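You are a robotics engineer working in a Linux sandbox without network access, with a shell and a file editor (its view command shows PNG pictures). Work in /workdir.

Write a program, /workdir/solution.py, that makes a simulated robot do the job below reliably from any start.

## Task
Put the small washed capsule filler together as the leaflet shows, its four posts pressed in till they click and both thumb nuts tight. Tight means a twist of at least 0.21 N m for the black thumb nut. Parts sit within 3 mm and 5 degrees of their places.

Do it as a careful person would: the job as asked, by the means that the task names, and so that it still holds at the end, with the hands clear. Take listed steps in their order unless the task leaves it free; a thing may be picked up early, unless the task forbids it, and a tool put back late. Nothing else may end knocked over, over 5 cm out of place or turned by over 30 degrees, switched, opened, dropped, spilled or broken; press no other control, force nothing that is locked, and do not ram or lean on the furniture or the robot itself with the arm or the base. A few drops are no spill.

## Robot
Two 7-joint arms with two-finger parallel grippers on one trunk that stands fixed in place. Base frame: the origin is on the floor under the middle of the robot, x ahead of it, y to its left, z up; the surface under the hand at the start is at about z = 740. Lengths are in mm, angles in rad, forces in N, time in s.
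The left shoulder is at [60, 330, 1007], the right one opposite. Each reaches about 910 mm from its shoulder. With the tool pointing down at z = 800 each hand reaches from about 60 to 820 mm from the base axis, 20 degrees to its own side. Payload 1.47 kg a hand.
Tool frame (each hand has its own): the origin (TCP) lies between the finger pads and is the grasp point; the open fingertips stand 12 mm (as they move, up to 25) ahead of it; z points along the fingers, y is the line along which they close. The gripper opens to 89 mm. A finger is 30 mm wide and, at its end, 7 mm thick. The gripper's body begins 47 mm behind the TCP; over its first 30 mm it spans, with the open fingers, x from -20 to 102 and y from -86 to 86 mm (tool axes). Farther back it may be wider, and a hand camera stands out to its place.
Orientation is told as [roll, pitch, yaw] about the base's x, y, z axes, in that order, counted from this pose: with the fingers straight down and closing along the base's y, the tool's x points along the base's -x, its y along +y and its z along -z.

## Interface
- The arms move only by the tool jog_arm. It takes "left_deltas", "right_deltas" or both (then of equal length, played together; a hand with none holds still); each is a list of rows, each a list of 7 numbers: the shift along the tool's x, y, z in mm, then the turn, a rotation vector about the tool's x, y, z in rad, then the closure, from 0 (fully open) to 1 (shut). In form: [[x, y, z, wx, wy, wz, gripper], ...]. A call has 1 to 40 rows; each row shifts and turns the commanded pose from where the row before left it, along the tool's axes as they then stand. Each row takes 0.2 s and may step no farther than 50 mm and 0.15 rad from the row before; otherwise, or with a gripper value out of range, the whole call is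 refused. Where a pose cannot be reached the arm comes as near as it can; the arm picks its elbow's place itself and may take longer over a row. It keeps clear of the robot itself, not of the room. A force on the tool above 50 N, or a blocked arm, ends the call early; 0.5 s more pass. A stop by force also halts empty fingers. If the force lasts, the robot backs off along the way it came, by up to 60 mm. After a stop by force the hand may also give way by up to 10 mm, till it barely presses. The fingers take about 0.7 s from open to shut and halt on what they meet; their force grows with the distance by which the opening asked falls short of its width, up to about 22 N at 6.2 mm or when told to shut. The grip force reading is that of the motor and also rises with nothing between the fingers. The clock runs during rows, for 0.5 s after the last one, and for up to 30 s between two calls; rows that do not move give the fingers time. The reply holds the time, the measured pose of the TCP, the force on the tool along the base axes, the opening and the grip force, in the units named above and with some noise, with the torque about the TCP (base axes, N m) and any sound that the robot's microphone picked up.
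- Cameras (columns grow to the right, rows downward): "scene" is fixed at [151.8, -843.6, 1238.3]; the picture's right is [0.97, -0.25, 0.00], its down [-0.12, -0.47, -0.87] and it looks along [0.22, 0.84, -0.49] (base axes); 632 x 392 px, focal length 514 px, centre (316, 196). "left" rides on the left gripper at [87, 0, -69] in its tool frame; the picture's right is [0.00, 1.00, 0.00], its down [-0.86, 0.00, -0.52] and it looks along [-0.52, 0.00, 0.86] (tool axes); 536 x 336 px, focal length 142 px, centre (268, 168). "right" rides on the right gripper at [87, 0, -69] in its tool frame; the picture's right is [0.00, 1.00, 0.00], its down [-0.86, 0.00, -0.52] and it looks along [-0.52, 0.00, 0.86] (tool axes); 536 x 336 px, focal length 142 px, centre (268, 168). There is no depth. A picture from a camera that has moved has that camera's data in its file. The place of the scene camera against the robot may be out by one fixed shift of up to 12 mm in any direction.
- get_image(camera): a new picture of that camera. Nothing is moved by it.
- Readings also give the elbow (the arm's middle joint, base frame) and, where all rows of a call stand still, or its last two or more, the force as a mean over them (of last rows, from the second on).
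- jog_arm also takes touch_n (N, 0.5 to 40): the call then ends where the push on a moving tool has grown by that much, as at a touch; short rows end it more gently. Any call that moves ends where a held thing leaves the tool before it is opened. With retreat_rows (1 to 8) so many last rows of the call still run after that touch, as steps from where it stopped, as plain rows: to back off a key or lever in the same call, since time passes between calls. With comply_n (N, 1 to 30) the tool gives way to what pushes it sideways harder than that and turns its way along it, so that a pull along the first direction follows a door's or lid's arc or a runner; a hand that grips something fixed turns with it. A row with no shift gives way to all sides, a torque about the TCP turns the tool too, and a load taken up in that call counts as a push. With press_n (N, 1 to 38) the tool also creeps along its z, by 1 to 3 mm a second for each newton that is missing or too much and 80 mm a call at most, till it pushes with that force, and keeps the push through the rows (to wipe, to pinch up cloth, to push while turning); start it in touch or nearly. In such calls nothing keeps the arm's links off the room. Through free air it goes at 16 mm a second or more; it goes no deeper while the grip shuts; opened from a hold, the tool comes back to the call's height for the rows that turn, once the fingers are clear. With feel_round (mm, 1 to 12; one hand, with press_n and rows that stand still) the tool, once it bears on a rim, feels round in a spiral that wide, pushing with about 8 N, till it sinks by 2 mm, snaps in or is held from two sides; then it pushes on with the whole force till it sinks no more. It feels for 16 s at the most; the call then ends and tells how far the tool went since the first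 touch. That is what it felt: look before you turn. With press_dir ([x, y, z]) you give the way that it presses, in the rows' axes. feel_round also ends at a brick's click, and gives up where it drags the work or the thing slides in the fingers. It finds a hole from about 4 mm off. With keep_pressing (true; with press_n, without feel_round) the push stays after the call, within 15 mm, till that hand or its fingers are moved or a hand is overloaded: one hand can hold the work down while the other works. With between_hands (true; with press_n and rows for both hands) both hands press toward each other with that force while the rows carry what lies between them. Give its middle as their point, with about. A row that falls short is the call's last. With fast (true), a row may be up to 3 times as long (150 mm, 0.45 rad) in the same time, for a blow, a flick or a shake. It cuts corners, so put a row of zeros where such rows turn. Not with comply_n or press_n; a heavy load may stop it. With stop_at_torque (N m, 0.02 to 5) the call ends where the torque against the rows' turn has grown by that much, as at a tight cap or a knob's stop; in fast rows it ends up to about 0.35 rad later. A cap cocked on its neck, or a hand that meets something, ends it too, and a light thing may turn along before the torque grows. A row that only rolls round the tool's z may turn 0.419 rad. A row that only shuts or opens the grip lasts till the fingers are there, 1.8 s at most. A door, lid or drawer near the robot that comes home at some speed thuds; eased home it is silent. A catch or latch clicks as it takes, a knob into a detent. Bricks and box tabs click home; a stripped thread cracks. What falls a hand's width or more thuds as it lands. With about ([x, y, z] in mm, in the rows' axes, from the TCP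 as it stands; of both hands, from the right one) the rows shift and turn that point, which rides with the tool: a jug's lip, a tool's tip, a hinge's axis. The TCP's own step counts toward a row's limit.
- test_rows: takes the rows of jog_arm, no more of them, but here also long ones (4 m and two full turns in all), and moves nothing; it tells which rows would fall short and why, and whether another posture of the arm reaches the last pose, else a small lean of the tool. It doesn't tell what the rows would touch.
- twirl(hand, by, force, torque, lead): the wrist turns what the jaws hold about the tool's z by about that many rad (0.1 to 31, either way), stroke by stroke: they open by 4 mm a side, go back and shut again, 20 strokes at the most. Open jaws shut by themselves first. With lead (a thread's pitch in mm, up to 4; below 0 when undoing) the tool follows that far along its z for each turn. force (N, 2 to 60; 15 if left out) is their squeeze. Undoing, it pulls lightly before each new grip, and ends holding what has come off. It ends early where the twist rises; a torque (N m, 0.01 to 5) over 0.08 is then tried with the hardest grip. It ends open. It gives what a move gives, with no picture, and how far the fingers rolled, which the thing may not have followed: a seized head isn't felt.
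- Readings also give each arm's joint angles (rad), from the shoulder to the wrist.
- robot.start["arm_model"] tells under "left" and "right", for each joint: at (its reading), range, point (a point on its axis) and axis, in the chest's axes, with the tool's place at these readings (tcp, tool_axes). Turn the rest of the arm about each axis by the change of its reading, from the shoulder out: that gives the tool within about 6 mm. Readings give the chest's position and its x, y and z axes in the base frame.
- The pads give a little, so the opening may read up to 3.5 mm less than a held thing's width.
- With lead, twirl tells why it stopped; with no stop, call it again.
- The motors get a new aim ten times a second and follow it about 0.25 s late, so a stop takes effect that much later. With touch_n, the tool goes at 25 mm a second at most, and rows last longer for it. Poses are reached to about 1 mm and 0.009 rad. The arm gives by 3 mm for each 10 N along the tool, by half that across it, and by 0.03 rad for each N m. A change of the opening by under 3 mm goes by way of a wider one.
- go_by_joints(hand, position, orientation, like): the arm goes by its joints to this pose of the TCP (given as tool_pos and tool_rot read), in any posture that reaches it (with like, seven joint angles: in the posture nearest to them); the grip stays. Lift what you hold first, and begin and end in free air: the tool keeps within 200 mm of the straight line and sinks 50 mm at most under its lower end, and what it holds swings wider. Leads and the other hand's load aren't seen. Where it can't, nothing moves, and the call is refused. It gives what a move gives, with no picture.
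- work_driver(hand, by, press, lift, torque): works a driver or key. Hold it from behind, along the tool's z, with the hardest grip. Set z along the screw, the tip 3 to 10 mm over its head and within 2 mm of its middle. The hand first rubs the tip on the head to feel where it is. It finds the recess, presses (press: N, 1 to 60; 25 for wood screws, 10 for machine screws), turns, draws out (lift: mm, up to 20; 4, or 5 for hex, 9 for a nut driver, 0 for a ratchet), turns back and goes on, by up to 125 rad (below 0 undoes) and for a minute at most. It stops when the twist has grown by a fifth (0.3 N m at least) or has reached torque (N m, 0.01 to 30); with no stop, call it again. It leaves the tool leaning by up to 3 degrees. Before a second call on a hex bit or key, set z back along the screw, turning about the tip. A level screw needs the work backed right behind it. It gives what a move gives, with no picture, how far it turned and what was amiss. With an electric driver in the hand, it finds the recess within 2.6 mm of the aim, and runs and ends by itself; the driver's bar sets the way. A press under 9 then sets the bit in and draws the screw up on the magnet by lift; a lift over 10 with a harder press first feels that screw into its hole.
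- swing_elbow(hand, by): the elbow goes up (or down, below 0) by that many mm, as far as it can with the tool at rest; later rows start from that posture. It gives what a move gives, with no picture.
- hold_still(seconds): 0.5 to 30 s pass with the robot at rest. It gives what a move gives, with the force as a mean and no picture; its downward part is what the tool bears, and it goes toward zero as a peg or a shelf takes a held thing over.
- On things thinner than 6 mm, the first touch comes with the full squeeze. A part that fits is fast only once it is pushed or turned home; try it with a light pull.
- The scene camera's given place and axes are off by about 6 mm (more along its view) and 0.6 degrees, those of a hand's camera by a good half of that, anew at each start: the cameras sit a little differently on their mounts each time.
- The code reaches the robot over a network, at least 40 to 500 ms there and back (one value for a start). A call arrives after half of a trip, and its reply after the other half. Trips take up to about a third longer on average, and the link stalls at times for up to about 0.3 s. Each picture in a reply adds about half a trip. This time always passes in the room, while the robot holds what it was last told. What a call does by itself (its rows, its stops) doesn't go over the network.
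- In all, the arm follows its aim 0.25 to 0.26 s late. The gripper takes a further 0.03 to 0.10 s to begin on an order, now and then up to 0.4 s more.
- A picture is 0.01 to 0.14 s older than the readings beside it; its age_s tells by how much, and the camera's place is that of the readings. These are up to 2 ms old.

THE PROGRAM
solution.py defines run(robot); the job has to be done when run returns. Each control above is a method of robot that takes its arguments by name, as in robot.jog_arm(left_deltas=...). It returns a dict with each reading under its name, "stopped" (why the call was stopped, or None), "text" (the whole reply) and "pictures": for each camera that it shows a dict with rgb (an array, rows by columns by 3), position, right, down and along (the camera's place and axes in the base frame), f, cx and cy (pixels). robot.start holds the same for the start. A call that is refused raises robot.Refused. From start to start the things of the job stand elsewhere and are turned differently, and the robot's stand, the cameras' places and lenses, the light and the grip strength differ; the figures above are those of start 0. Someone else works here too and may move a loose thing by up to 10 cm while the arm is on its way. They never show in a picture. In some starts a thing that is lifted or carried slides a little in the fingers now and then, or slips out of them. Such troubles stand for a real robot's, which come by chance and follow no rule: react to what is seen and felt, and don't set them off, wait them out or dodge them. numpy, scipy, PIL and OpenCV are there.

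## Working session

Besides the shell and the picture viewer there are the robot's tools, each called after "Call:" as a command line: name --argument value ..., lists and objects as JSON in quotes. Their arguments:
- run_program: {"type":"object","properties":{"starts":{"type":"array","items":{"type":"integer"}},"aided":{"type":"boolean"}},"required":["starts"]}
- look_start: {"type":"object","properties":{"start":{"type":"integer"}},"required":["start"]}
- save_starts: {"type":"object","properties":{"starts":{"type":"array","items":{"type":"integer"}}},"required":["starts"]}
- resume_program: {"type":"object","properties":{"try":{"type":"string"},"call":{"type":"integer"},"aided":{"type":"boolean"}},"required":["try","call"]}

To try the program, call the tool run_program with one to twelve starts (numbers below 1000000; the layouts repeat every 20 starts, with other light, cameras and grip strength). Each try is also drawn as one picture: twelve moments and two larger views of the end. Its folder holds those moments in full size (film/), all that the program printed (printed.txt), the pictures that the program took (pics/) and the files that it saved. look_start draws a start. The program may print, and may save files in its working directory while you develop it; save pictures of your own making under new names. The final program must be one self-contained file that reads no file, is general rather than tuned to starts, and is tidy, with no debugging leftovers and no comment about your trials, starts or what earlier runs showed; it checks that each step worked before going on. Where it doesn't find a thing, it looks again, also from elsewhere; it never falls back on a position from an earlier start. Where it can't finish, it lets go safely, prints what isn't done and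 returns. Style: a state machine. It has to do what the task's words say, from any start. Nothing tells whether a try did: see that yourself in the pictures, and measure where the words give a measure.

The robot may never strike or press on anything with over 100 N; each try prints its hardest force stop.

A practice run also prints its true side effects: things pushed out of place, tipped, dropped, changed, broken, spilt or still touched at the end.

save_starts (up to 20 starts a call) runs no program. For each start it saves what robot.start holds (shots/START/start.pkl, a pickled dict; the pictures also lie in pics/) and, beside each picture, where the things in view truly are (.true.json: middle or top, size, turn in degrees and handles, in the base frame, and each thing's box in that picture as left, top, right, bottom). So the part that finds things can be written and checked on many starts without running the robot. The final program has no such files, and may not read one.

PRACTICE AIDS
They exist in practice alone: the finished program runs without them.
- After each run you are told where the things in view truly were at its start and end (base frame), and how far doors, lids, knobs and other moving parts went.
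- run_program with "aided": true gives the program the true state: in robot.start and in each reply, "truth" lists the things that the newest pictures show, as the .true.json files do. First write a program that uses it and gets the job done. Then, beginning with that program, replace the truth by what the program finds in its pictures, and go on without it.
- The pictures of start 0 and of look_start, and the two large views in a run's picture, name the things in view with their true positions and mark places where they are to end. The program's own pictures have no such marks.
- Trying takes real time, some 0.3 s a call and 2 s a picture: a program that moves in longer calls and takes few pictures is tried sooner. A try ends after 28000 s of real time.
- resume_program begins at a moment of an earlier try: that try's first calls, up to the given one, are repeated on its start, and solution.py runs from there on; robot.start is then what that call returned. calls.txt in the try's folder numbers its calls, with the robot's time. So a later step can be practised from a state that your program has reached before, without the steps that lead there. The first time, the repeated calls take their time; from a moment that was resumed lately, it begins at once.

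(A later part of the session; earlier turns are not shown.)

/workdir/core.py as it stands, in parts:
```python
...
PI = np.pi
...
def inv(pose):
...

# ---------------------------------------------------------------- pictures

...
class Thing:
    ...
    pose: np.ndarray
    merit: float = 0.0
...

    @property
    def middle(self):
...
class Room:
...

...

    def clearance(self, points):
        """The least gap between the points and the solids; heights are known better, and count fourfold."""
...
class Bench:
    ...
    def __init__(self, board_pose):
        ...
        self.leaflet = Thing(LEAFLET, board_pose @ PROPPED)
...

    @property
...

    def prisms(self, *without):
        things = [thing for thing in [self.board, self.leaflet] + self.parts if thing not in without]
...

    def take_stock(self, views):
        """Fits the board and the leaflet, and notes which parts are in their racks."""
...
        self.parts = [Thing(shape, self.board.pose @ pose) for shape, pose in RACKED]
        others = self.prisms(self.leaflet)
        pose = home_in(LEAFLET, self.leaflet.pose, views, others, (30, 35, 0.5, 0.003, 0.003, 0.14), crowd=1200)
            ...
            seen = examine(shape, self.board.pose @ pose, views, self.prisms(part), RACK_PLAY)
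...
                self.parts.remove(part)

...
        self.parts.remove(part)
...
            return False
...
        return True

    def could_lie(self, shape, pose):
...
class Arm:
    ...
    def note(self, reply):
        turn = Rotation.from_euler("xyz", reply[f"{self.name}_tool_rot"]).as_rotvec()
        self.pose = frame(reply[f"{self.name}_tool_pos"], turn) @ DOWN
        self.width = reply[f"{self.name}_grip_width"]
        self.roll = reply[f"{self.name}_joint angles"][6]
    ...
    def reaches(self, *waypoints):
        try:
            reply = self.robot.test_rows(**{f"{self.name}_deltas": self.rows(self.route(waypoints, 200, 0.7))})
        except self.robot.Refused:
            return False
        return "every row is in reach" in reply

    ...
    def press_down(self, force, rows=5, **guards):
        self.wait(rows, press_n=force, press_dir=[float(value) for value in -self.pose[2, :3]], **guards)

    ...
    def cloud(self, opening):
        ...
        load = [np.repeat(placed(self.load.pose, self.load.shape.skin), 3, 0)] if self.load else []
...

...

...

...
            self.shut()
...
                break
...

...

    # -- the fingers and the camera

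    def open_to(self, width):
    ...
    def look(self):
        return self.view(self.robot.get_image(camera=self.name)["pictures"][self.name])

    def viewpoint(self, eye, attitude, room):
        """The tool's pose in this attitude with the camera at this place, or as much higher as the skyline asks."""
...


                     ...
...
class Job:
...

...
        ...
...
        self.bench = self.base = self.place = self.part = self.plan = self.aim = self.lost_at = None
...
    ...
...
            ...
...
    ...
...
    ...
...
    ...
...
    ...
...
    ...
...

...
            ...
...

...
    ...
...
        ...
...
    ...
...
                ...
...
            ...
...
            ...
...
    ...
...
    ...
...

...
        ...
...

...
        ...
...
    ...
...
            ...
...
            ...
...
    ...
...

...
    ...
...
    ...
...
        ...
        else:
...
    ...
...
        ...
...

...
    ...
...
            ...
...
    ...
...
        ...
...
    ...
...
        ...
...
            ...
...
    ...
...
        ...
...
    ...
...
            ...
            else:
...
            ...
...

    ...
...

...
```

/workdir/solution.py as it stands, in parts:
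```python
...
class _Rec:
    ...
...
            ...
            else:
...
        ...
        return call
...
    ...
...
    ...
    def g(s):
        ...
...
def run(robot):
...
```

```bash
cd /workdir && df -h . | tail -1 && ls runs/012_start15/pics | head -4 && cat > src/i_job.py <<'EOF'
# ---------------------------------------------------------------- the job

class State(enum.Enum):
    FIND_BOARD = enum.auto()
    CALIBRATE = enum.auto()
    SURVEY = enum.auto()
    CHOOSE = enum.auto()
    SEARCH = enum.auto()
    APPROACH = enum.auto()
    PICK = enum.auto()
    CARRY = enum.auto()
    SEAT = enum.auto()
    CHECK = enum.auto()
    SET_DOWN = enum.auto()
    RUN_NUTS_DOWN = enum.auto()
    TIGHTEN = enum.auto()
    RECOVER = enum.auto()
    GIVE_UP = enum.auto()
    WITHDRAW = enum.auto()
    END = enum.auto()


TABLE_HEIGHT = 740.0
MOST_SETBACKS = 8
SURVEY_SPOTS = [(x * (-1) ** row - 30, y) for row, y in enumerate(range(-390, 251, 160)) for x in (-140, 0, 140)]
SEARCH_AREA = ((20, -20, 0), (235, 470))
# Along the plate that is looked at: the spot aimed at, and the wrist's winding and leans.
CALIBRATION_VIEWS = [(50, 0.3, 0.0, 0.3), (-50, 0.5, -0.25, 0.0), (0, 1.3, 0.35, -0.1), (45, 2.2, -0.35, 0.2),
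                     (-30, 3.0, 0.0, 0.0)]
IN_HAND = np.array([0.7, 0.4, 4, 0.01, 0.03, 0.01])
IN_HAND_BROAD = np.array([3, 0.5, 4, 0.01, 0.06, 0.01])


class Job:
    """The state machine.  Each state is the method of its name, and returns the next state."""

    def __init__(self, robot):
        self.robot = robot
        self.arms = [Arm(robot, name) for name in HANDS]
        self.arm = self.arms[0]
        self.steps = leaflet_steps()
        self.bench = self.base = self.place = self.part = self.plan = self.lost_at = None
        self.surveyed = self.nuts_tight = False
        self.setbacks = self.misses = 0
        self.shunned = []

    def run(self, state=State.FIND_BOARD):
        while state is not State.END:
            try:
                state = getattr(self, state.name.lower())()
            except (Mishap, self.robot.Refused) as mishap:
                print(f"{state.name.lower()}: {mishap}")
                self.setbacks += 1
                if self.setbacks > MOST_SETBACKS + 2:
                    self.report()
                    return
                state = State.RECOVER

    @property
    def places(self):
        return [place for step in self.steps for place in step]

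    def loose(self, shape):
        seated = [place.part for place in self.places]
        return [part for part in self.bench.of_shape(shape) if part not in seated]

    def use(self, arm):
        """Gives the work to this arm, once the other is out of its way."""
        if arm is not self.arm:
            self.arm.travel(self.arm.home, self.bench.room())
            self.arm = arm
        return arm

    # -- looking

    def look_from(self, eye, arms=None, like=None):
        """A view from about this place, with whichever arm and turn of the wrist gets there most easily."""
        room, options = self.bench.room(), []
        for arm, yaw in itertools.product(arms or self.arms, np.arange(24) * PI / 12):
            pose = arm.viewpoint(eye, pointing_down((0, 0, 0), yaw), room)
            turning = abs(arm.winding(pose) - arm.winding(arm.pose if like is None else like))
            higher = placed(pose, arm.mount[:3, 3])[2] - eye[2]
            options.append((arm.strain(pose) + 0.4 * turning + 0.02 * higher + 2 * (arm is not self.arm), arm, pose))
        for cost, arm, pose in sorted(options, key=lambda option: option[0])[:6]:
            if np.isfinite(cost) and arm.reaches(raised(pose, 30), pose):
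                self.use(arm).travel(pose, room)
                return [arm.look()]
        return []

    def scout(self, spots, height):
        """Views from this high above the board over each of these spots."""
        z = self.bench.board.pose[2, 3] + BOARD_TOP + height
        return [view for spot in spots for view in self.look_from(np.array([spot[0], spot[1], z]))]

    def survey_views(self):
        """Views of the whole bench; after each setback from somewhat other places."""
        aside = 70 * min(self.setbacks, 1) * np.array([np.cos(2.4 * self.setbacks), np.sin(2.4 * self.setbacks), 0])
        spots = placed(self.bench.board.pose, [(x, y, 0) for x, y in SURVEY_SPOTS]) + aside
        return self.scout(spots if self.arm.side < 0 else spots[::-1], 180)

    def identify(self, shape, views, centre, half, count):
        """Adds to the bench up to so many things of this shape; a doubtful one is first looked at from close by."""
        floors = self.bench.floors(centre, half)
        for thing in self.bench.search(shape, views, centre, half, floors, count + 3):
            if count > 0 and thing.merit > 0.6 * shape.faint and self.bench.could_lie(shape, thing.pose):
                self.bench.parts.append(thing)
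                eye = thing.middle + (shape.size + 100) * UP
                sure = thing.merit > 1.3 * shape.faint
                count -= sure or self.bench.confirm(thing, self.look_from(eye) + self.look_from(eye + (-50, 40, 0)))

    def refit_base(self, views):
        """Follows the base, which stands loose and may have shifted, and with it all that is seated on it."""
        seated = [place.part for place in self.places if place.part]
        load = self.arm.load.shape.at(self.arm.load_pose) if self.arm.load else []
        others = self.bench.prisms(self.base, *seated) + load
        covering = [item for part in seated for item in part.prisms]
        seen = examine(BASE, self.base.pose, views, others + covering, BASE_PLAY)
        if seen.merit < BASE.faint:
            views = views + self.scout(placed(self.base.pose, [(-60, -90, 0), (-60, 90, 0)]), 220)
            others = self.bench.prisms(self.base, *seated)
            poses = likely_poses(BASE, np.eye(4), views, self.base.middle, (150, 150), [self.base.pose[2, 3]], 3)
            seen = max([examine(BASE, self.base.pose, views, others + covering, BASE_PLAY)]
                       + [examine(BASE, pose, views, others, BASE_PLAY) for pose in itertools.islice(poses, 6)],
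                       key=lambda thing: thing.merit)
            if seen.merit < BASE.faint:
                raise Mishap("the base is not to be seen")
        change = frame((*seen.pose[:2, 3], self.base.pose[2, 3]), heading(seen.pose) * UP) @ inv(self.base.pose)
        for thing in [self.base] + seated:
            thing.pose = change @ thing.pose

    def look_at_place(self, place):
        """The part in a place as it shows from where the hand is, and if it does not, from above as well."""
        views = [self.arm.look()]
        self.refit_base(views)
        for aside in (None, (0, 0, 0), (-70, 50, 0)):
            if aside is not None:
                views += self.look_from(place.part.middle + (aside[0], aside[1], 150))
            seen = examine(place.shape, place.part.pose, views, self.bench.prisms(place.part), IN_PLACE)
            if seen.merit > 0.7 * place.shape.faint:
                return seen
        return None

    # -- states: getting to know the bench

    def find_board(self):
        pictures = self.robot.start["pictures"]
        if self.setbacks:
            for arm in self.arms:
                arm.move(pointing_down((380 + 20 * self.setbacks, 190 * arm.side, 1080), 0.4 * arm.side))
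            pictures = {name: self.robot.get_image(camera=name)["pictures"][name] for name in pictures}
        views = [View(pictures["scene"], camera_pose(pictures["scene"]))]
        views += [arm.view(pictures[arm.name]) for arm in self.arms]
        poses = likely_poses(KIT, np.eye(4), views, (450, 0), (400, 600), [TABLE_HEIGHT], cell=5)
        kits = [examine(KIT, pose, views, [], np.array((8, 8, 5, 0.003, 0.003, 0.04)))
                for pose in itertools.islice(poses, 1)]
        if not kits or kits[0].merit < KIT.faint:
            raise Mishap("the board with the parts is not to be seen")
        self.bench = Bench(upright(kits[0].pose))
        return State.CALIBRATE

    def calibrate(self):
        """Finds each camera's true pose on its hand, from views of a plate."""
        shape, racked = RACKED[(1, 0, 2)[self.setbacks % 3]]
        pose = self.bench.board.pose @ racked
        self.arms[1].travel(self.arms[1].home, self.bench.room())
        for arm in self.arms:
            room, views, tools = self.bench.room(), [], []
            for along, winding, roll, pitch in CALIBRATION_VIEWS:
                aim = placed(pose, (0, along, shape.prisms[0].high))
                yaw = arm.bearing(pointing_down(aim, 0)) + arm.side * winding
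                attitude = about_z(yaw) @ about_y(pitch) @ about_x(arm.side * roll) @ DOWN
                target = arm.viewpoint(aim - 155 * turned(attitude, (-0.25, 0, 0.97)), attitude, room)
                target = raised(target, max(0, room.overlap(placed(target, arm.cloud(OPEN))).max() + 25))
                if arm.reaches(raised(target, 30), target):
                    self.use(arm).travel(target, room)
                    views.append(arm.look())
                    tools.append(arm.pose)
            if len(views) < 3:
                raise Mishap(f"the {arm.name} camera does not get over the {shape.name}")
            mount, fitted = fit_mount(shape, pose, views, tools, arm.mount)
            for view, tool in zip(views, tools):
                view.pose = tool @ mount
            if evidence(shape, fitted, views, [])[0] < 0.4:
                raise Mishap(f"the {arm.name} camera's views of the {shape.name} do not agree")
            arm.mount, pose = mount, fitted
        return State.SURVEY

    def survey(self):
        views = self.survey_views()
        self.bench.take_stock(views)
        centre, half = placed(self.bench.board.pose, SEARCH_AREA[0]), SEARCH_AREA[1]
        wanted = [BASE] + [place.shape for place in self.places]
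        for shape in sorted(dict.fromkeys(wanted), key=lambda shape: -shape.size):
            missing = wanted.count(shape) - len(self.bench.of_shape(shape))
            if missing:
                self.identify(shape, views, centre, half, missing)
        if not self.bench.of_shape(BASE):
            raise Mishap("the base is not to be seen")
        self.base = self.bench.of_shape(BASE)[0]
        self.base.pose = moved_to(upright(self.base.pose), (*self.base.pose[:2, 3], self.bench.board_top))
        self.surveyed, self.setbacks = True, 0
        return State.CHOOSE

    def search(self):
        """Looks for the part that is wanted: around where it was last, then over the whole bench."""
        shape = self.place.shape
        known = len(self.loose(shape))
        if self.lost_at is not None:
            for ring in ([(-40, -60), (-40, 60)], [(80, 110), (80, -110), (-140, -130), (-140, 130)]):
                views = self.scout(self.lost_at[:2] + np.array(ring), 180) + (views if len(ring) > 2 else [])
                self.identify(shape, views, self.lost_at, (45 * len(ring) + 50,) * 2, 1)
                if len(self.loose(shape)) > known:
                    break
            self.lost_at = None
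        if len(self.loose(shape)) == known:
            self.setbacks += 1
            centre, half = placed(self.bench.board.pose, SEARCH_AREA[0]), SEARCH_AREA[1]
            self.identify(shape, self.survey_views(), centre, half, 1)
        return State.CHOOSE

    # -- states: one part after another

    def choose(self):
        """Takes up the leaflet's next step: its place farthest to a side first, with the part nearest to it."""
        if self.setbacks > MOST_SETBACKS:
            return State.GIVE_UP
        if all(place.part for place in self.places if place.shape is NUT) and not self.nuts_tight:
            self.part = None
            return State.RUN_NUTS_DOWN
        step = next((step for step in self.steps if not all(place.part for place in step)), None)
        if step is None:
            return State.WITHDRAW
        self.place = max((place for place in step if not place.part),
                         key=lambda place: round(abs((self.base.pose @ place.pose)[1, 3]) / 30))
        loose = self.loose(self.place.shape)
        if not loose or self.lost_at is not None:
            return State.SEARCH
        self.part = min(loose, key=lambda part: norm(part.middle - (self.base.pose @ self.place.pose)[:3, 3]))
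        return State.APPROACH

    def make_plan(self, arms):
        """Plans the part's way to its place or, failing that, to a free spot from which it is easier to take."""
        part, place, room = self.part, self.place, self.bench.room(self.part)
        goals = [self.base.pose @ place.pose @ symmetry for symmetry in part.shape.symmetries()[:part.shape.turns]]
        self.plan, self.direct = plan_move(part, goals, place.drop, arms, room, self.shunned), True
        if self.plan is None:
            placers = [arm for arm in arms if 215 < norm(arm.outward(goals[0] @ DOWN)) < 716][:1]
            for arm, attitude in itertools.product(arms, (upright(part.pose), part.pose)):
                spots = free_spots(part, attitude, self.bench, [arm] + placers)
                self.plan, self.direct = plan_move(part, spots, 0, [arm], room, self.shunned), False
                if self.plan:
                    break
        if self.plan is None:
            raise Mishap(f"the {part.shape.name} cannot be taken as it lies")

    def approach(self):
        """Goes over the part, looks at it twice, and plans the grasp by what that shows."""
        self.make_plan(sorted(self.arms, key=lambda arm: arm is not self.arm))
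        arm, part, room = self.use(self.plan.arm), self.part, self.bench.room()
        arm.closure = closure_for(max(self.plan.opening, 40))
        views = self.look_from(part.middle + (0.5 * part.shape.size + 115) * UP, [arm], self.plan.grasp)
        arm.travel(room.over(self.plan.grasp, arm.cloud(arm.width), 18), room)
        views.append(arm.look())
        if not self.bench.confirm(part, views):
            print(f"the {part.shape.name} is no longer where it was")
            self.lost_at = part.middle
            self.setbacks += 1
            return State.CHOOSE
        self.make_plan(sorted(self.arms, key=lambda other: other is not arm))
        return State.PICK if self.plan.arm is arm else State.APPROACH

    def pick(self):
        arm, part, plan = self.arm, self.part, self.plan
        held = inv(plan.hold.grip)
        depth = tip_depth(plan.hold.width) - placed(held, part.shape.skin)[:, 2].min()
        before = plan.grasp @ shift(0, 0, -depth - 8)
        arm.travel(before, self.bench.room(), plan.opening)
        arm.settle(before, (0, 0, 20), within=0.7)
        self.shunned.append(plan.grasp)
        if arm.probe(plan.grasp, touch=4, step=3):
            if distance(arm.pose, plan.grasp) > 3:
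                raise Mishap(f"the fingers met something above the {part.shape.name}")
            arm.move(raised(arm.pose, 0.7))
        else:
            arm.settle(plan.grasp, (0, 0, 20), within=1.0)
        arm.shut()
        if not -4.5 < arm.width - plan.hold.width < 3:
            arm.open_to(plan.opening)
            raise Mishap(f"the fingers did not get hold of the {part.shape.name}")
        x, _, z = (inv(arm.pose) @ plan.grasp)[:3, 3]
        arm.load = Thing(part.shape, shift(x, 0, z) @ held)
        self.bench.parts.remove(part)
        self.aim = inv(self.base.pose) @ plan.goal
        arm.move(raised(arm.pose, 27), step=7)
        return State.CARRY if self.direct else State.SET_DOWN

    def tool_for(self, z):
        """The tool's pose that has the load over its place, with the load's underside at this height in the base."""
        return self.base.pose @ moved_to(self.aim, (*self.aim[:2, 3], z)) @ inv(self.arm.load.pose)

    def load_height(self):
        return (inv(self.base.pose) @ self.arm.load_pose)[2, 3]

    def refit_load(self, view):
        """Finds how the load lies in the fingers by now."""
        arm, shape = self.arm, self.arm.load.shape
        spread = IN_HAND_BROAD if shape.turns == 2 else IN_HAND
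        seen = examine(shape, arm.load_pose, [view], [], spread, arm.pose)
        if seen.merit > 0.4 * shape.faint:
            arm.load.pose = inv(arm.pose) @ seen.pose

    def carry(self):
        """Brings the part near its place, and there sees afresh how it is held and where the base stands."""
        arm, room = self.arm, self.bench.room()
        aside = turned(self.base.pose, (-65 if arm.load.shape.turns == 2 else 0, 0, 0))
        hover = shift(*aside) @ self.tool_for(self.place.entry + 25)
        arm.travel(room.over(hover, arm.cloud(arm.width), 14), room)
        view = arm.look()
        self.refit_load(view)
        self.refit_base([view])
        return State.SEAT

    def seat(self):
        """Lowers the part onto what guides it, feels for the way where it bears on a rim, and lets it go."""
        arm, place = self.arm, self.place
        ready = self.tool_for(place.entry + 4)
        arm.travel(ready, self.bench.room())
        arm.settle(ready, arm.load.pose[:3, 3])
        seat, clicked = place.pose[2, 3], False
        for _ in range(4):
            way = self.load_height() - self.aim[2, 3] + (1 if place.drop < 8 else 0)
            touched = way <= 0 or arm.probe(raised(arm.pose, -way), place.touch)
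            clicked |= "snap" in arm.heard
            if not touched or self.load_height() - seat < place.drop:
                break
            arm.press_down(place.touch + 2, 3, feel_round=4)
            clicked |= "snap" in arm.heard
        else:
            raise Mishap(f"the {place.shape.name} does not go in")
        if place.shape is POST and not clicked:
            self.click_home()
        arm.open_to(self.plan.hold.width + 2 * RELEASE_SLACK)
        place.part, self.part = Thing(place.shape, self.base.pose @ place.pose), None
        self.bench.parts.append(place.part)
        self.rise(35)
        return State.CHECK

    def click_home(self):
        arm = self.arm
        for force in (12, 15, 19):
            arm.press_down(force)
            if "snap" in arm.heard:
                return
        if not arm.probe(raised(arm.pose, 9), touch=3, step=1):
            raise Mishap("the post has not clicked in")

    def rise(self, margin=15):
        """Goes straight up until all of the hand is over the skyline, slowly at first."""
        arm = self.arm
        clear = self.bench.room().over(arm.pose, arm.cloud(arm.width), margin)
        slow = raised(arm.pose, min(distance(arm.pose, clear), 40))
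        if not arm.jog(arm.rows(arm.route([slow], 8))):
            arm.wait()
        arm.move(clear, step=25)

    def check(self):
        place = self.place
        seen = self.look_at_place(place)
        off = None if seen is None else placed(inv(place.part.pose), seen.middle) - place.shape.middle
        if off is None or norm(off[:2]) > 3 or off[2] > 4:
            self.part, place.part = place.part, None
            raise Mishap(f"the {place.shape.name} is not in its place")
        print(f"{place.shape.name} in place")
        self.setbacks, self.misses, self.shunned = 0, 0, []
        return State.CHOOSE

    def set_down(self):
        """Puts the load on a free spot, to take it afresh from there."""
        arm, room = self.arm, self.bench.room()
        part = Thing(arm.load.shape, arm.load_pose)
        goals = [self.plan.goal] if not self.direct else free_spots(part, upright(part.pose), self.bench, [arm])
        goal = next((goal for goal in goals if arm.reaches(raised(goal, 60) @ inv(arm.load.pose))), None)
        if goal is None:
            raise Mishap(f"there is no free spot for the {part.shape.name}")
        arm.travel(raised(goal, 15) @ inv(arm.load.pose), room)
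        arm.probe(raised(arm.pose, -25), touch=3)
        part.pose = arm.load_pose
        arm.open_to(self.plan.hold.width + 2 * RELEASE_SLACK)
        self.bench.parts.append(part)
        self.rise()
        self.setbacks, self.misses = self.setbacks + 1, 0
        return State.CHOOSE

    # -- states: the thumb nuts

    def over_nut(self, place):
        """Goes over a nut on its stud, sees how high it sits, and returns the tool's pose for turning it."""
        nut, room = place.part, self.bench.room()
        grips = [(arm, nut.pose @ about_z(yaw) @ SCREWING.grip) for arm in self.arms for yaw in np.arange(24) * PI / 12]
        grips.sort(key=lambda entry: entry[0].strain(entry[1]) + 0.2 * (entry[0] is not self.arm)
                   + 0.1 * abs(entry[0].winding(entry[1]) - PI))
        arm, grip = next(((arm, grip) for arm, grip in grips[::6] if arm.reaches(raised(grip, 80), grip)), (None, None))
        if arm is None:
            raise Mishap("a thumb nut is out of reach")
        turn = inv(nut.pose) @ grip
        self.use(arm).travel(raised(grip, 60), room, SCREWING.width + 12)
        seen = self.look_at_place(place)
        if seen is None:
            self.part, place.part = nut, None
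            raise Mishap("a thumb nut is not on its stud")
        nut.pose = raised(nut.pose, seen.middle[2] - nut.middle[2])
        return nut.pose @ turn

    def take_nut(self, grip):
        self.arm.travel(raised(grip, 22), self.bench.room(), SCREWING.width + 10)
        self.arm.settle(raised(grip, 22), within=1.0)
        if self.arm.probe(grip, touch=4, step=3):
            raise Mishap("the fingers met something above a thumb nut")
        self.arm.settle(grip)

    def nut_gap(self, place):
        return (inv(self.base.pose) @ place.part.pose)[2, 3] - NUT_SEAT

    def run_nuts_down(self):
        """Both nuts go nearly down first: one alone would lever the long plate up at its other end."""
        for place in (place for place in self.places if place.shape is NUT):
            for _ in range(3):
                grip = self.over_nut(place)
                if self.nut_gap(place) < 2.2:
                    break
                self.take_nut(grip)
                sunk = self.arm.spin(2 * PI * (self.nut_gap(place) - 1) / THREAD_PITCH, SCREWING.width + 10)
                place.part.pose = raised(place.part.pose, -sunk)
                self.rise()
            else:
                raise Mishap("a thumb nut does not run down")
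        return State.TIGHTEN

    def tighten(self):
        """Tightens the nuts by turns, until one of them is found still tight after the other."""
        nuts = [place for place in self.places if place.shape is NUT][::-1]
        for count, place in enumerate(nuts * 3):
            self.take_nut(self.over_nut(place))
            turned_by = self.arm.tighten(TIGHT)
            place.part.pose = self.base.pose @ moved_to(place.pose, (*place.pose[:2, 3], NUT_SEAT))
            self.rise()
            if count >= 2 and turned_by < 0.8:
                print("thumb nuts tight")
                self.nuts_tight, self.setbacks = True, 0
                return State.CHOOSE
        raise Mishap("the thumb nuts do not stay tight")

    # -- states: mishaps and the end

    def recover(self):
        arm = self.arm
        if not self.surveyed:
            return State.FIND_BOARD if self.setbacks <= MOST_SETBACKS else State.WITHDRAW
        if arm.load and arm.width < 3:
            self.lost_at, self.part = placed(arm.load_pose, arm.load.shape.middle), None
            arm.open_to(40)
        self.rise()
        if self.setbacks > MOST_SETBACKS:
            return State.GIVE_UP
        if arm.load:
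            self.misses += 1
            return State.CARRY if self.direct and self.misses < 3 else State.SET_DOWN
        return State.CHOOSE

    def give_up(self):
        return State.SET_DOWN if self.arm.load else State.WITHDRAW

    def withdraw(self):
        if self.bench:
            self.arm.travel(self.arm.home, self.bench.room(), OPEN)
        self.report()
        return State.END

    def report(self):
        left = [place.shape.name for place in self.places if not place.part] + ["tightening"] * (not self.nuts_tight)
        print("not done: " + ", ".join(left) if left else "the filler is together")


def run(robot):
    Job(robot).run()
EOF
python3 - <<'EOF'
p='/workdir/src/g_arm.py'; s=open(p).read()
s=s.replace('''    # -- the fingers and the camera
''','''    # -- turning a nut

    def roll_by(self, angle, lead=0.0, **guards):
        """Rolls about the fingers, following a thread of this pitch; tells whether nothing stopped it."""
        count = int(np.ceil(abs(angle) / 0.82))
        rolling = [[0, 0, 0, 0, 0, float(angle / count / 2), self.closure]] * count if count else []
        sinking = [[0, 0, float(lead * angle / (2 * PI)), 0, 0, 0, self.closure]] if lead else []
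        return self.jog(rolling + sinking + rolling, **guards)

    def spin(self, angle, opening):
        """Runs the nut between the fingers down by this angle, stroke by stroke; tells how far that sinks it."""
        axis, done = self.pose[:3, 3].copy(), 0.0
        while done < angle - 0.3:
            self.roll_by(self.side * self.roll - 2.5)
            sunk = axis - THREAD_PITCH * done / (2 * PI) * UP
            self.settle(pointing_down(sunk, heading(self.pose @ DOWN)), (0, 0, 20), within=0.6)
            self.shut()
            before = self.roll
            free = self.roll_by(min(5.0, angle - done), THREAD_PITCH, stop_at_torque=0.12)
            done += abs(self.roll - before)
            self.open_to(opening)
            if not free:
                break
        return THREAD_PITCH * done / (2 * PI)

    def tighten(self, torque):
        """Turns the nut between the fingers until it resists with this torque; tells how far that was."""
        rolled = 0.0
        for _ in range(3):
            reply = self.robot.twirl(hand=self.name, by=12, torque=torque, lead=THREAD_PITCH)
            self.note(reply)
            self.closure = closure_for(self.width)
            rolled += float(reply.get("fingers rolled") or 0)
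            if "torque asked for" in self.stopped:
                return rolled
        raise Mishap("a thumb nut does not get tight")

    # -- the fingers and the camera
''')
s=s.replace('''        pose = moved_to(attitude, eye - turned(attitude, self.mount[:3, 3]))
        return raised(pose, max(0, room.overlap(placed(pose, self.cloud(self.width))).max() + 14))
''','''        return room.over(moved_to(attitude, eye - turned(attitude, self.mount[:3, 3])), self.cloud(self.width), 16)
''')
s=s.replace("return np.vstack([gripper_skin(opening)] + load)","return np.vstack([gripper_skin(round(opening))] + load)")
open(p,'w').write(s)
p='/workdir/src/i_job.py'; s=open(p).read()
s=s.replace('''                target = raised(target, max(0, room.overlap(placed(target, arm.cloud(OPEN))).max() + 25))
''','''                target = room.over(target, arm.cloud(OPEN), 25)
''')
s=s.replace('''IN_HAND = np''','''BASE_PLAY = np.array([2.5, 2.5, 0.3, 0.002, 0.002, 0.025])
IN_PLACE = np.array([0.8, 0.8, 3, 0.01, 0.01, 0.01])
IN_HAND = np''')
s=s.replace("self.plan = self.lost_at = None","self.plan = self.aim = self.lost_at = None").replace("self.surveyed = self.nuts_tight = False","self.surveyed = self.direct = self.nuts_tight = False")
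open(p,'w').write(s)
p='/workdir/src/f_bench.py'; s=open(p).read()
s=s.replace('''    def clearance(self, points):''','''    def over(self, pose, cloud, margin):
        """The pose, raised if need be so that these points of it are this far over the skyline."""
        return raised(pose, max(0, self.overlap(placed(pose, cloud)).max() + margin))

    def clearance(self, points):''')
s=s.replace('''        self.parts = []

''','''        self.parts = [Thing(shape, board_pose @ pose) for shape, pose in RACKED]

    @property
    def board_top(self):
        return self.board.pose[2, 3] + BOARD_TOP

''')
old=s[s.index("        self.parts = [Thing(shape, self.board.pose @ pose) for shape, pose in RACKED]"):s.index("        others = self.prisms(self.leaflet)")]
s=s.replace(old,'''        pose = home_in(KIT, self.board.pose, views, [], (5, 5, 5, 0.001, 0.001, 0.02))
        self.board.pose = upright(sharpen(KIT, pose, views, [], RACK_PLAY * (1, 1, 3, 0.1, 0.1, 1)))
        self.parts = [Thing(shape, self.board.pose @ pose) for shape, pose in RACKED]
''')
s=s.replace('''            part.pose, part.merit = seen.pose, seen.merit
            if seen.merit < shape.faint or distance(seen.pose, self.board.pose @ pose) > 3:
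                self.parts.remove(part)
''','''            part.pose, part.merit, part.racked = seen.pose, seen.merit, True
            if seen.merit < 0.8 * shape.faint or distance(seen.pose, self.board.pose @ pose) > 3:
                self.parts.remove(part)

    def confirm(self, part, views):
        """Fits a part afresh to close views, in whichever way it lies; strikes it off if they do not show it."""
        self.parts.remove(part)
        shape, others = part.shape, self.prisms()
        spread = 2 * RACK_PLAY if part.racked else LEVEL if shape.turns > 2 else LEANING
        fits = [examine(shape, part.pose, views, others, spread)] if views else []
        if views and shape.turns > 2 and not part.racked:
            fits += self.search(shape, views, part.middle, (20, 20), self.floors(part.middle, (12, 12)), 1)
            toppled = examine(shape, max(fits, key=lambda fit: fit.merit).pose, views, others, TOPPLED)
            if shape is NUT and self.could_lie(shape, toppled.pose):
                fits.append(replace(toppled, merit=toppled.merit - 0.08))
        best = max(fits, key=lambda fit: fit.merit, default=None)
        if best is None or best.merit < shape.faint:
            return False
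        part.pose, part.merit = best.pose, best.merit
        self.parts.append(part)
        return True
''')
s=s.replace('''    merit: float = 0.0

''','''    merit: float = 0.0
    racked: bool = False

''')
open(p,'w').write(s)
p='/workdir/src/c_parts.py'; s=open(p).read()
s=s.replace('5.7, 20), reversible=True, **ROUND)','5.7, 20), reversible=True,\n               faint=0.75, **ROUND)').replace('4, 16), reversible=True, **ROUND)','4, 16), reversible=True,\n            faint=0.85, **ROUND)')
open(p,'w').write(s)
EOF
cat > dev_tail.py <<'EOF'


# ================================================================ development only
import pickle as _pk, os as _os, time as _tm, json as _js, io as _io, traceback as _tb, re as _re
np.set_printoptions(suppress=True, linewidth=220, precision=2)
_SH = {s.name: s for s in list(globals().values()) if isinstance(s, Shape)}
_LOG = [None]; _N = [0]; _T = [0.0]; _TRUTH = {}
def _log(*a):
    if _LOG[0]: print(f'[{_N[0]} {_T[0]:.0f}s]', *a, file=_LOG[0], flush=True)
class _P(_pk.Pickler):
    def persistent_id(s, o):
        if isinstance(o, Shape): return ('shape', o.name)
        if isinstance(o, _Rec): return ('robot', '')
        return None
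class _U(_pk.Unpickler):
    def persistent_load(s, i): return _SH[i[1]] if i[0] == 'shape' else s.robot
    def find_class(s, m, n): return globals()[n] if n in ('Job','Arm','Bench','Thing','Place','Plan','Hold','State') else super().find_class(m, n)
class _Rec:
    def __init__(s, robot):
        s.r = robot; s.Refused = robot.Refused; s.start = robot.start; s.f = open('rec.pkl', 'wb'); s.keep('start', {}, robot.start)
    def keep(s, name, k, r):
        r = dict(r); r['pictures'] = {c: {**p, 'rgb': cv2.imencode('.png', p['rgb'])[1]} for c, p in (r.get('pictures') or {}).items()}; r.pop('text', None)
        _pk.dump((name, k, r), s.f); s.f.flush()
    def __getattr__(s, name):
        def call(**k):
            _N[0] += 1
            r = getattr(s.r, name)(**k); s.keep(name, k, r); _T[0] = r.get('time', _T[0]) or _T[0]
            if name == 'get_image':
                t = r.get('truth'); _TRUTH['t'] = t['things'] if isinstance(t, dict) else t
            elif name == 'test_rows':
                if 'every row is in reach' not in r: _log('   test', r.get('text', '')[:160].replace('\n', ' '))
            else:
                h = k.get('hand') or ('left' if 'left_deltas' in k else 'right'); rows = np.array(k.get(h + '_deltas', [[0] * 7]))
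                ex = {a: b for a, b in k.items() if not a.endswith('deltas') and a != 'press_dir'}
                xt = {a: str(b)[:90] for a, b in r.items() if b and not a.startswith(('left', 'right', 'chest', 'text', 'pictures', 'time', 'arm_model', 'truth', 'stopped in', 'stops so'))}
                _log('   ', name[:3], h[0], len(rows), ex or '', np.array(r[h + '_tool_pos']), np.array(r[h + '_tool_rot']), 'F', np.array(r[h + '_force']), 'M', r[h + '_moment'][2], 'w', r[h + '_grip_width'], xt or '')
            return r
        return call
_NAME = {SPRING:'coil spring',NUT:'black thumb nut',TAMPER:'small blue tamper',GUARD_FRAME:'small guard frame',EJECTOR:'ejector plate',POST:'guide post',WASHER:'steel washer',CARD:'white scraper card',MIDDLE_PLATE:'small middle plate',CAPPING_PLATE:'small capping plate',LONG_PLATE:'long hole plate'}
def _err(t):
    c = [x for x in _TRUTH.get('t') or [] if x['name'] == _NAME.get(t.shape)]
    if not c: return ''
    x = min(c, key=lambda x: norm(t.middle - x['centre'])); return f"err{t.middle - x['centre']} true tilt {x['tilt']}" if norm(t.middle - x['centre']) < 25 else ''
def _say(t): return f'{t.shape.name} m{t.merit:.2f} {t.middle} yaw{np.degrees(heading(t.pose)):.1f} tilt{np.degrees(tilt(t.pose)):.1f} {_err(t)}'
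def _wrap(cls, name, after):
    f = getattr(cls, name)
    def g(s, *a, **k):
        b = after(s, a, None, None); r = f(s, *a, **k); after(s, a, r, b if b is not None else 0); return r
    setattr(cls, name, g)
def _state(name):
    f = getattr(Job, name)
    def g(s):
        if name in ('choose', 'tighten', 'search', 'pick', 'carry') and _LOG[0]:
            with open(f'job_{_N[0]}.pkl', 'wb') as o: _P(o).dump((s, name))
        _log(name.upper(), s.place.shape.name if s.place else '', f'cpu{_tm.process_time():.0f}')
        try: return f(s)
        except Mishap as m: _log('MISHAP', m); raise
    setattr(Job, name, g)
for _s in State:
    if _s is not State.END: _state(_s.name.lower())
_wrap(Bench, 'take_stock', lambda s, a, r, b: b is None or _log('  stock', s.board.pose[:3, 3], 'leaflet', s.leaflet.pose[:3, 3], round(heading(s.leaflet.pose), 2), ' '.join(f'{p.shape.name[:3]}{p.merit:.2f}' for p in s.parts)))
_wrap(Bench, 'search', lambda s, a, r, b: b is None or [_log('  cand', _say(t)) for t in r])
_wrap(Bench, 'confirm', lambda s, a, r, b: b is None or _log('  confirm', r, _say(a[0])))
_wrap(Job, 'make_plan', lambda s, a, r, b: b is None or _log('  plan', s.plan.arm.name, 'direct' if s.direct else 'VIA', 'hold', HOLDS[s.part.shape].index(s.plan.hold), 'open', s.plan.opening, 'wind', np.array([s.plan.arm.winding(p) for p in (s.plan.grasp, s.plan.goal @ s.plan.hold.grip)]), 'goal', s.plan.goal[:3, 3]))
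_wrap(Job, 'refit_base', lambda s, a, r, b: s.base.pose if b is None else _log('  base', s.base.pose[:3, 3], round(np.degrees(heading(s.base.pose)), 2), 'moved', round(distance(b, s.base.pose), 1), f'm{_M[0].merit:.2f}'))
_wrap(Job, 'refit_load', lambda s, a, r, b: s.arm.load.pose if b is None else _log('  load shift', placed(s.arm.load.pose, s.arm.load.shape.middle) - placed(b, s.arm.load.shape.middle), np.degrees(turn_of(s.arm.load.pose @ inv(b))), _say(_M[0]), '| before', _err(Thing(s.arm.load.shape, s.arm.pose @ b))))
_wrap(Job, 'look_at_place', lambda s, a, r, b: b is None or _log('  seen', r is not None, _say(_M[0]), 'off', _M[0].middle - a[0].part.middle))
_M = [None]; _examine = examine
def examine(*a, **k):
    _M[0] = _examine(*a, **k); return _M[0]
def run(robot):
    _LOG[0] = open('log.txt', 'w'); rec = _Rec(robot); job = None; state = State.FIND_BOARD
    if robot.start['time'] > 0:
        path = open('/workdir/resume.txt').read().strip(); u = _U(open(path, 'rb')); u.robot = rec; job, name = u.load(); state = State[name.upper()]
        _N[0] = int(_re.findall(r'job_(\d+)', path)[0])
        for p, q in zip(job.places, [q for st in leaflet_steps() for q in st]): p.pose, p.entry, p.drop, p.touch = q.pose, q.entry, q.drop, q.touch
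        if job.plan: job.plan.hold = min(HOLDS[job.place.shape], key=lambda h: np.abs(h.grip - job.plan.hold.grip).sum())
    import builtins; out = []
    globals()['print'] = lambda *a, **k: builtins.print(*a, **k) if 'file' in k else (out.append(a[0]), _log('>>', *a))
    try: (job or Job(rec)).run(state)
    except Exception: _log(_tb.format_exc()); out.append(_tb.format_exc()[-300:])
    builtins.print(f'{sum("in place" in o for o in out)} placed, {_T[0]:.0f}s;', '; '.join(o for o in out if 'in place' not in o)[-500:])
EOF
cat > build.sh <<'EOF'
#!/bin/sh
cd /workdir && cat src/[a-z]_*.py > core.py && python3 -m py_compile core.py || exit 1
case "$1" in dev) cat core.py dev_tail.py > solution.py;; final) cp core.py solution.py;; esac
EOF
./build.sh dev && python3 -c "import solution" && wc -l core.py && python3 -m pyflakes core.py 2>&1 | head
```

```text
/dev/vda        252G  1.7G   80G   3% /
000_left.json
000_left.png
000_right.json
000_right.png
1735 core.py
python3.13: No module named pyflakes
```

```bash
cd /workdir; ls; wc -l src/*.py dev_tail.py; cat build.sh
```

```text
__pycache__
build.sh
core.py
dev_tail.py
dims.py
fit0.py
lib0.py
lib1.py
mount0.pkl
mounts.pkl
off.py
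pics
runs
shots
solution.py
src
start0
t1.py
t2.py
t3.py
t4.py
t5.py
v
viz.py
  117 src/a_head.py
  148 src/b_solids.py
  122 src/c_parts.py
  249 src/d_vision.py
   67 src/e_search.py
  165 src/f_bench.py
  206 src/g_arm.py
  174 src/h_plan.py
  487 src/i_job.py
   82 dev_tail.py
 1817 total
#!/bin/sh
cd /workdir && cat src/[a-z]_*.py > core.py && python3 -m py_compile core.py || exit 1
case "$1" in dev) cat core.py dev_tail.py > solution.py;; final) cp core.py solution.py;; esac
```

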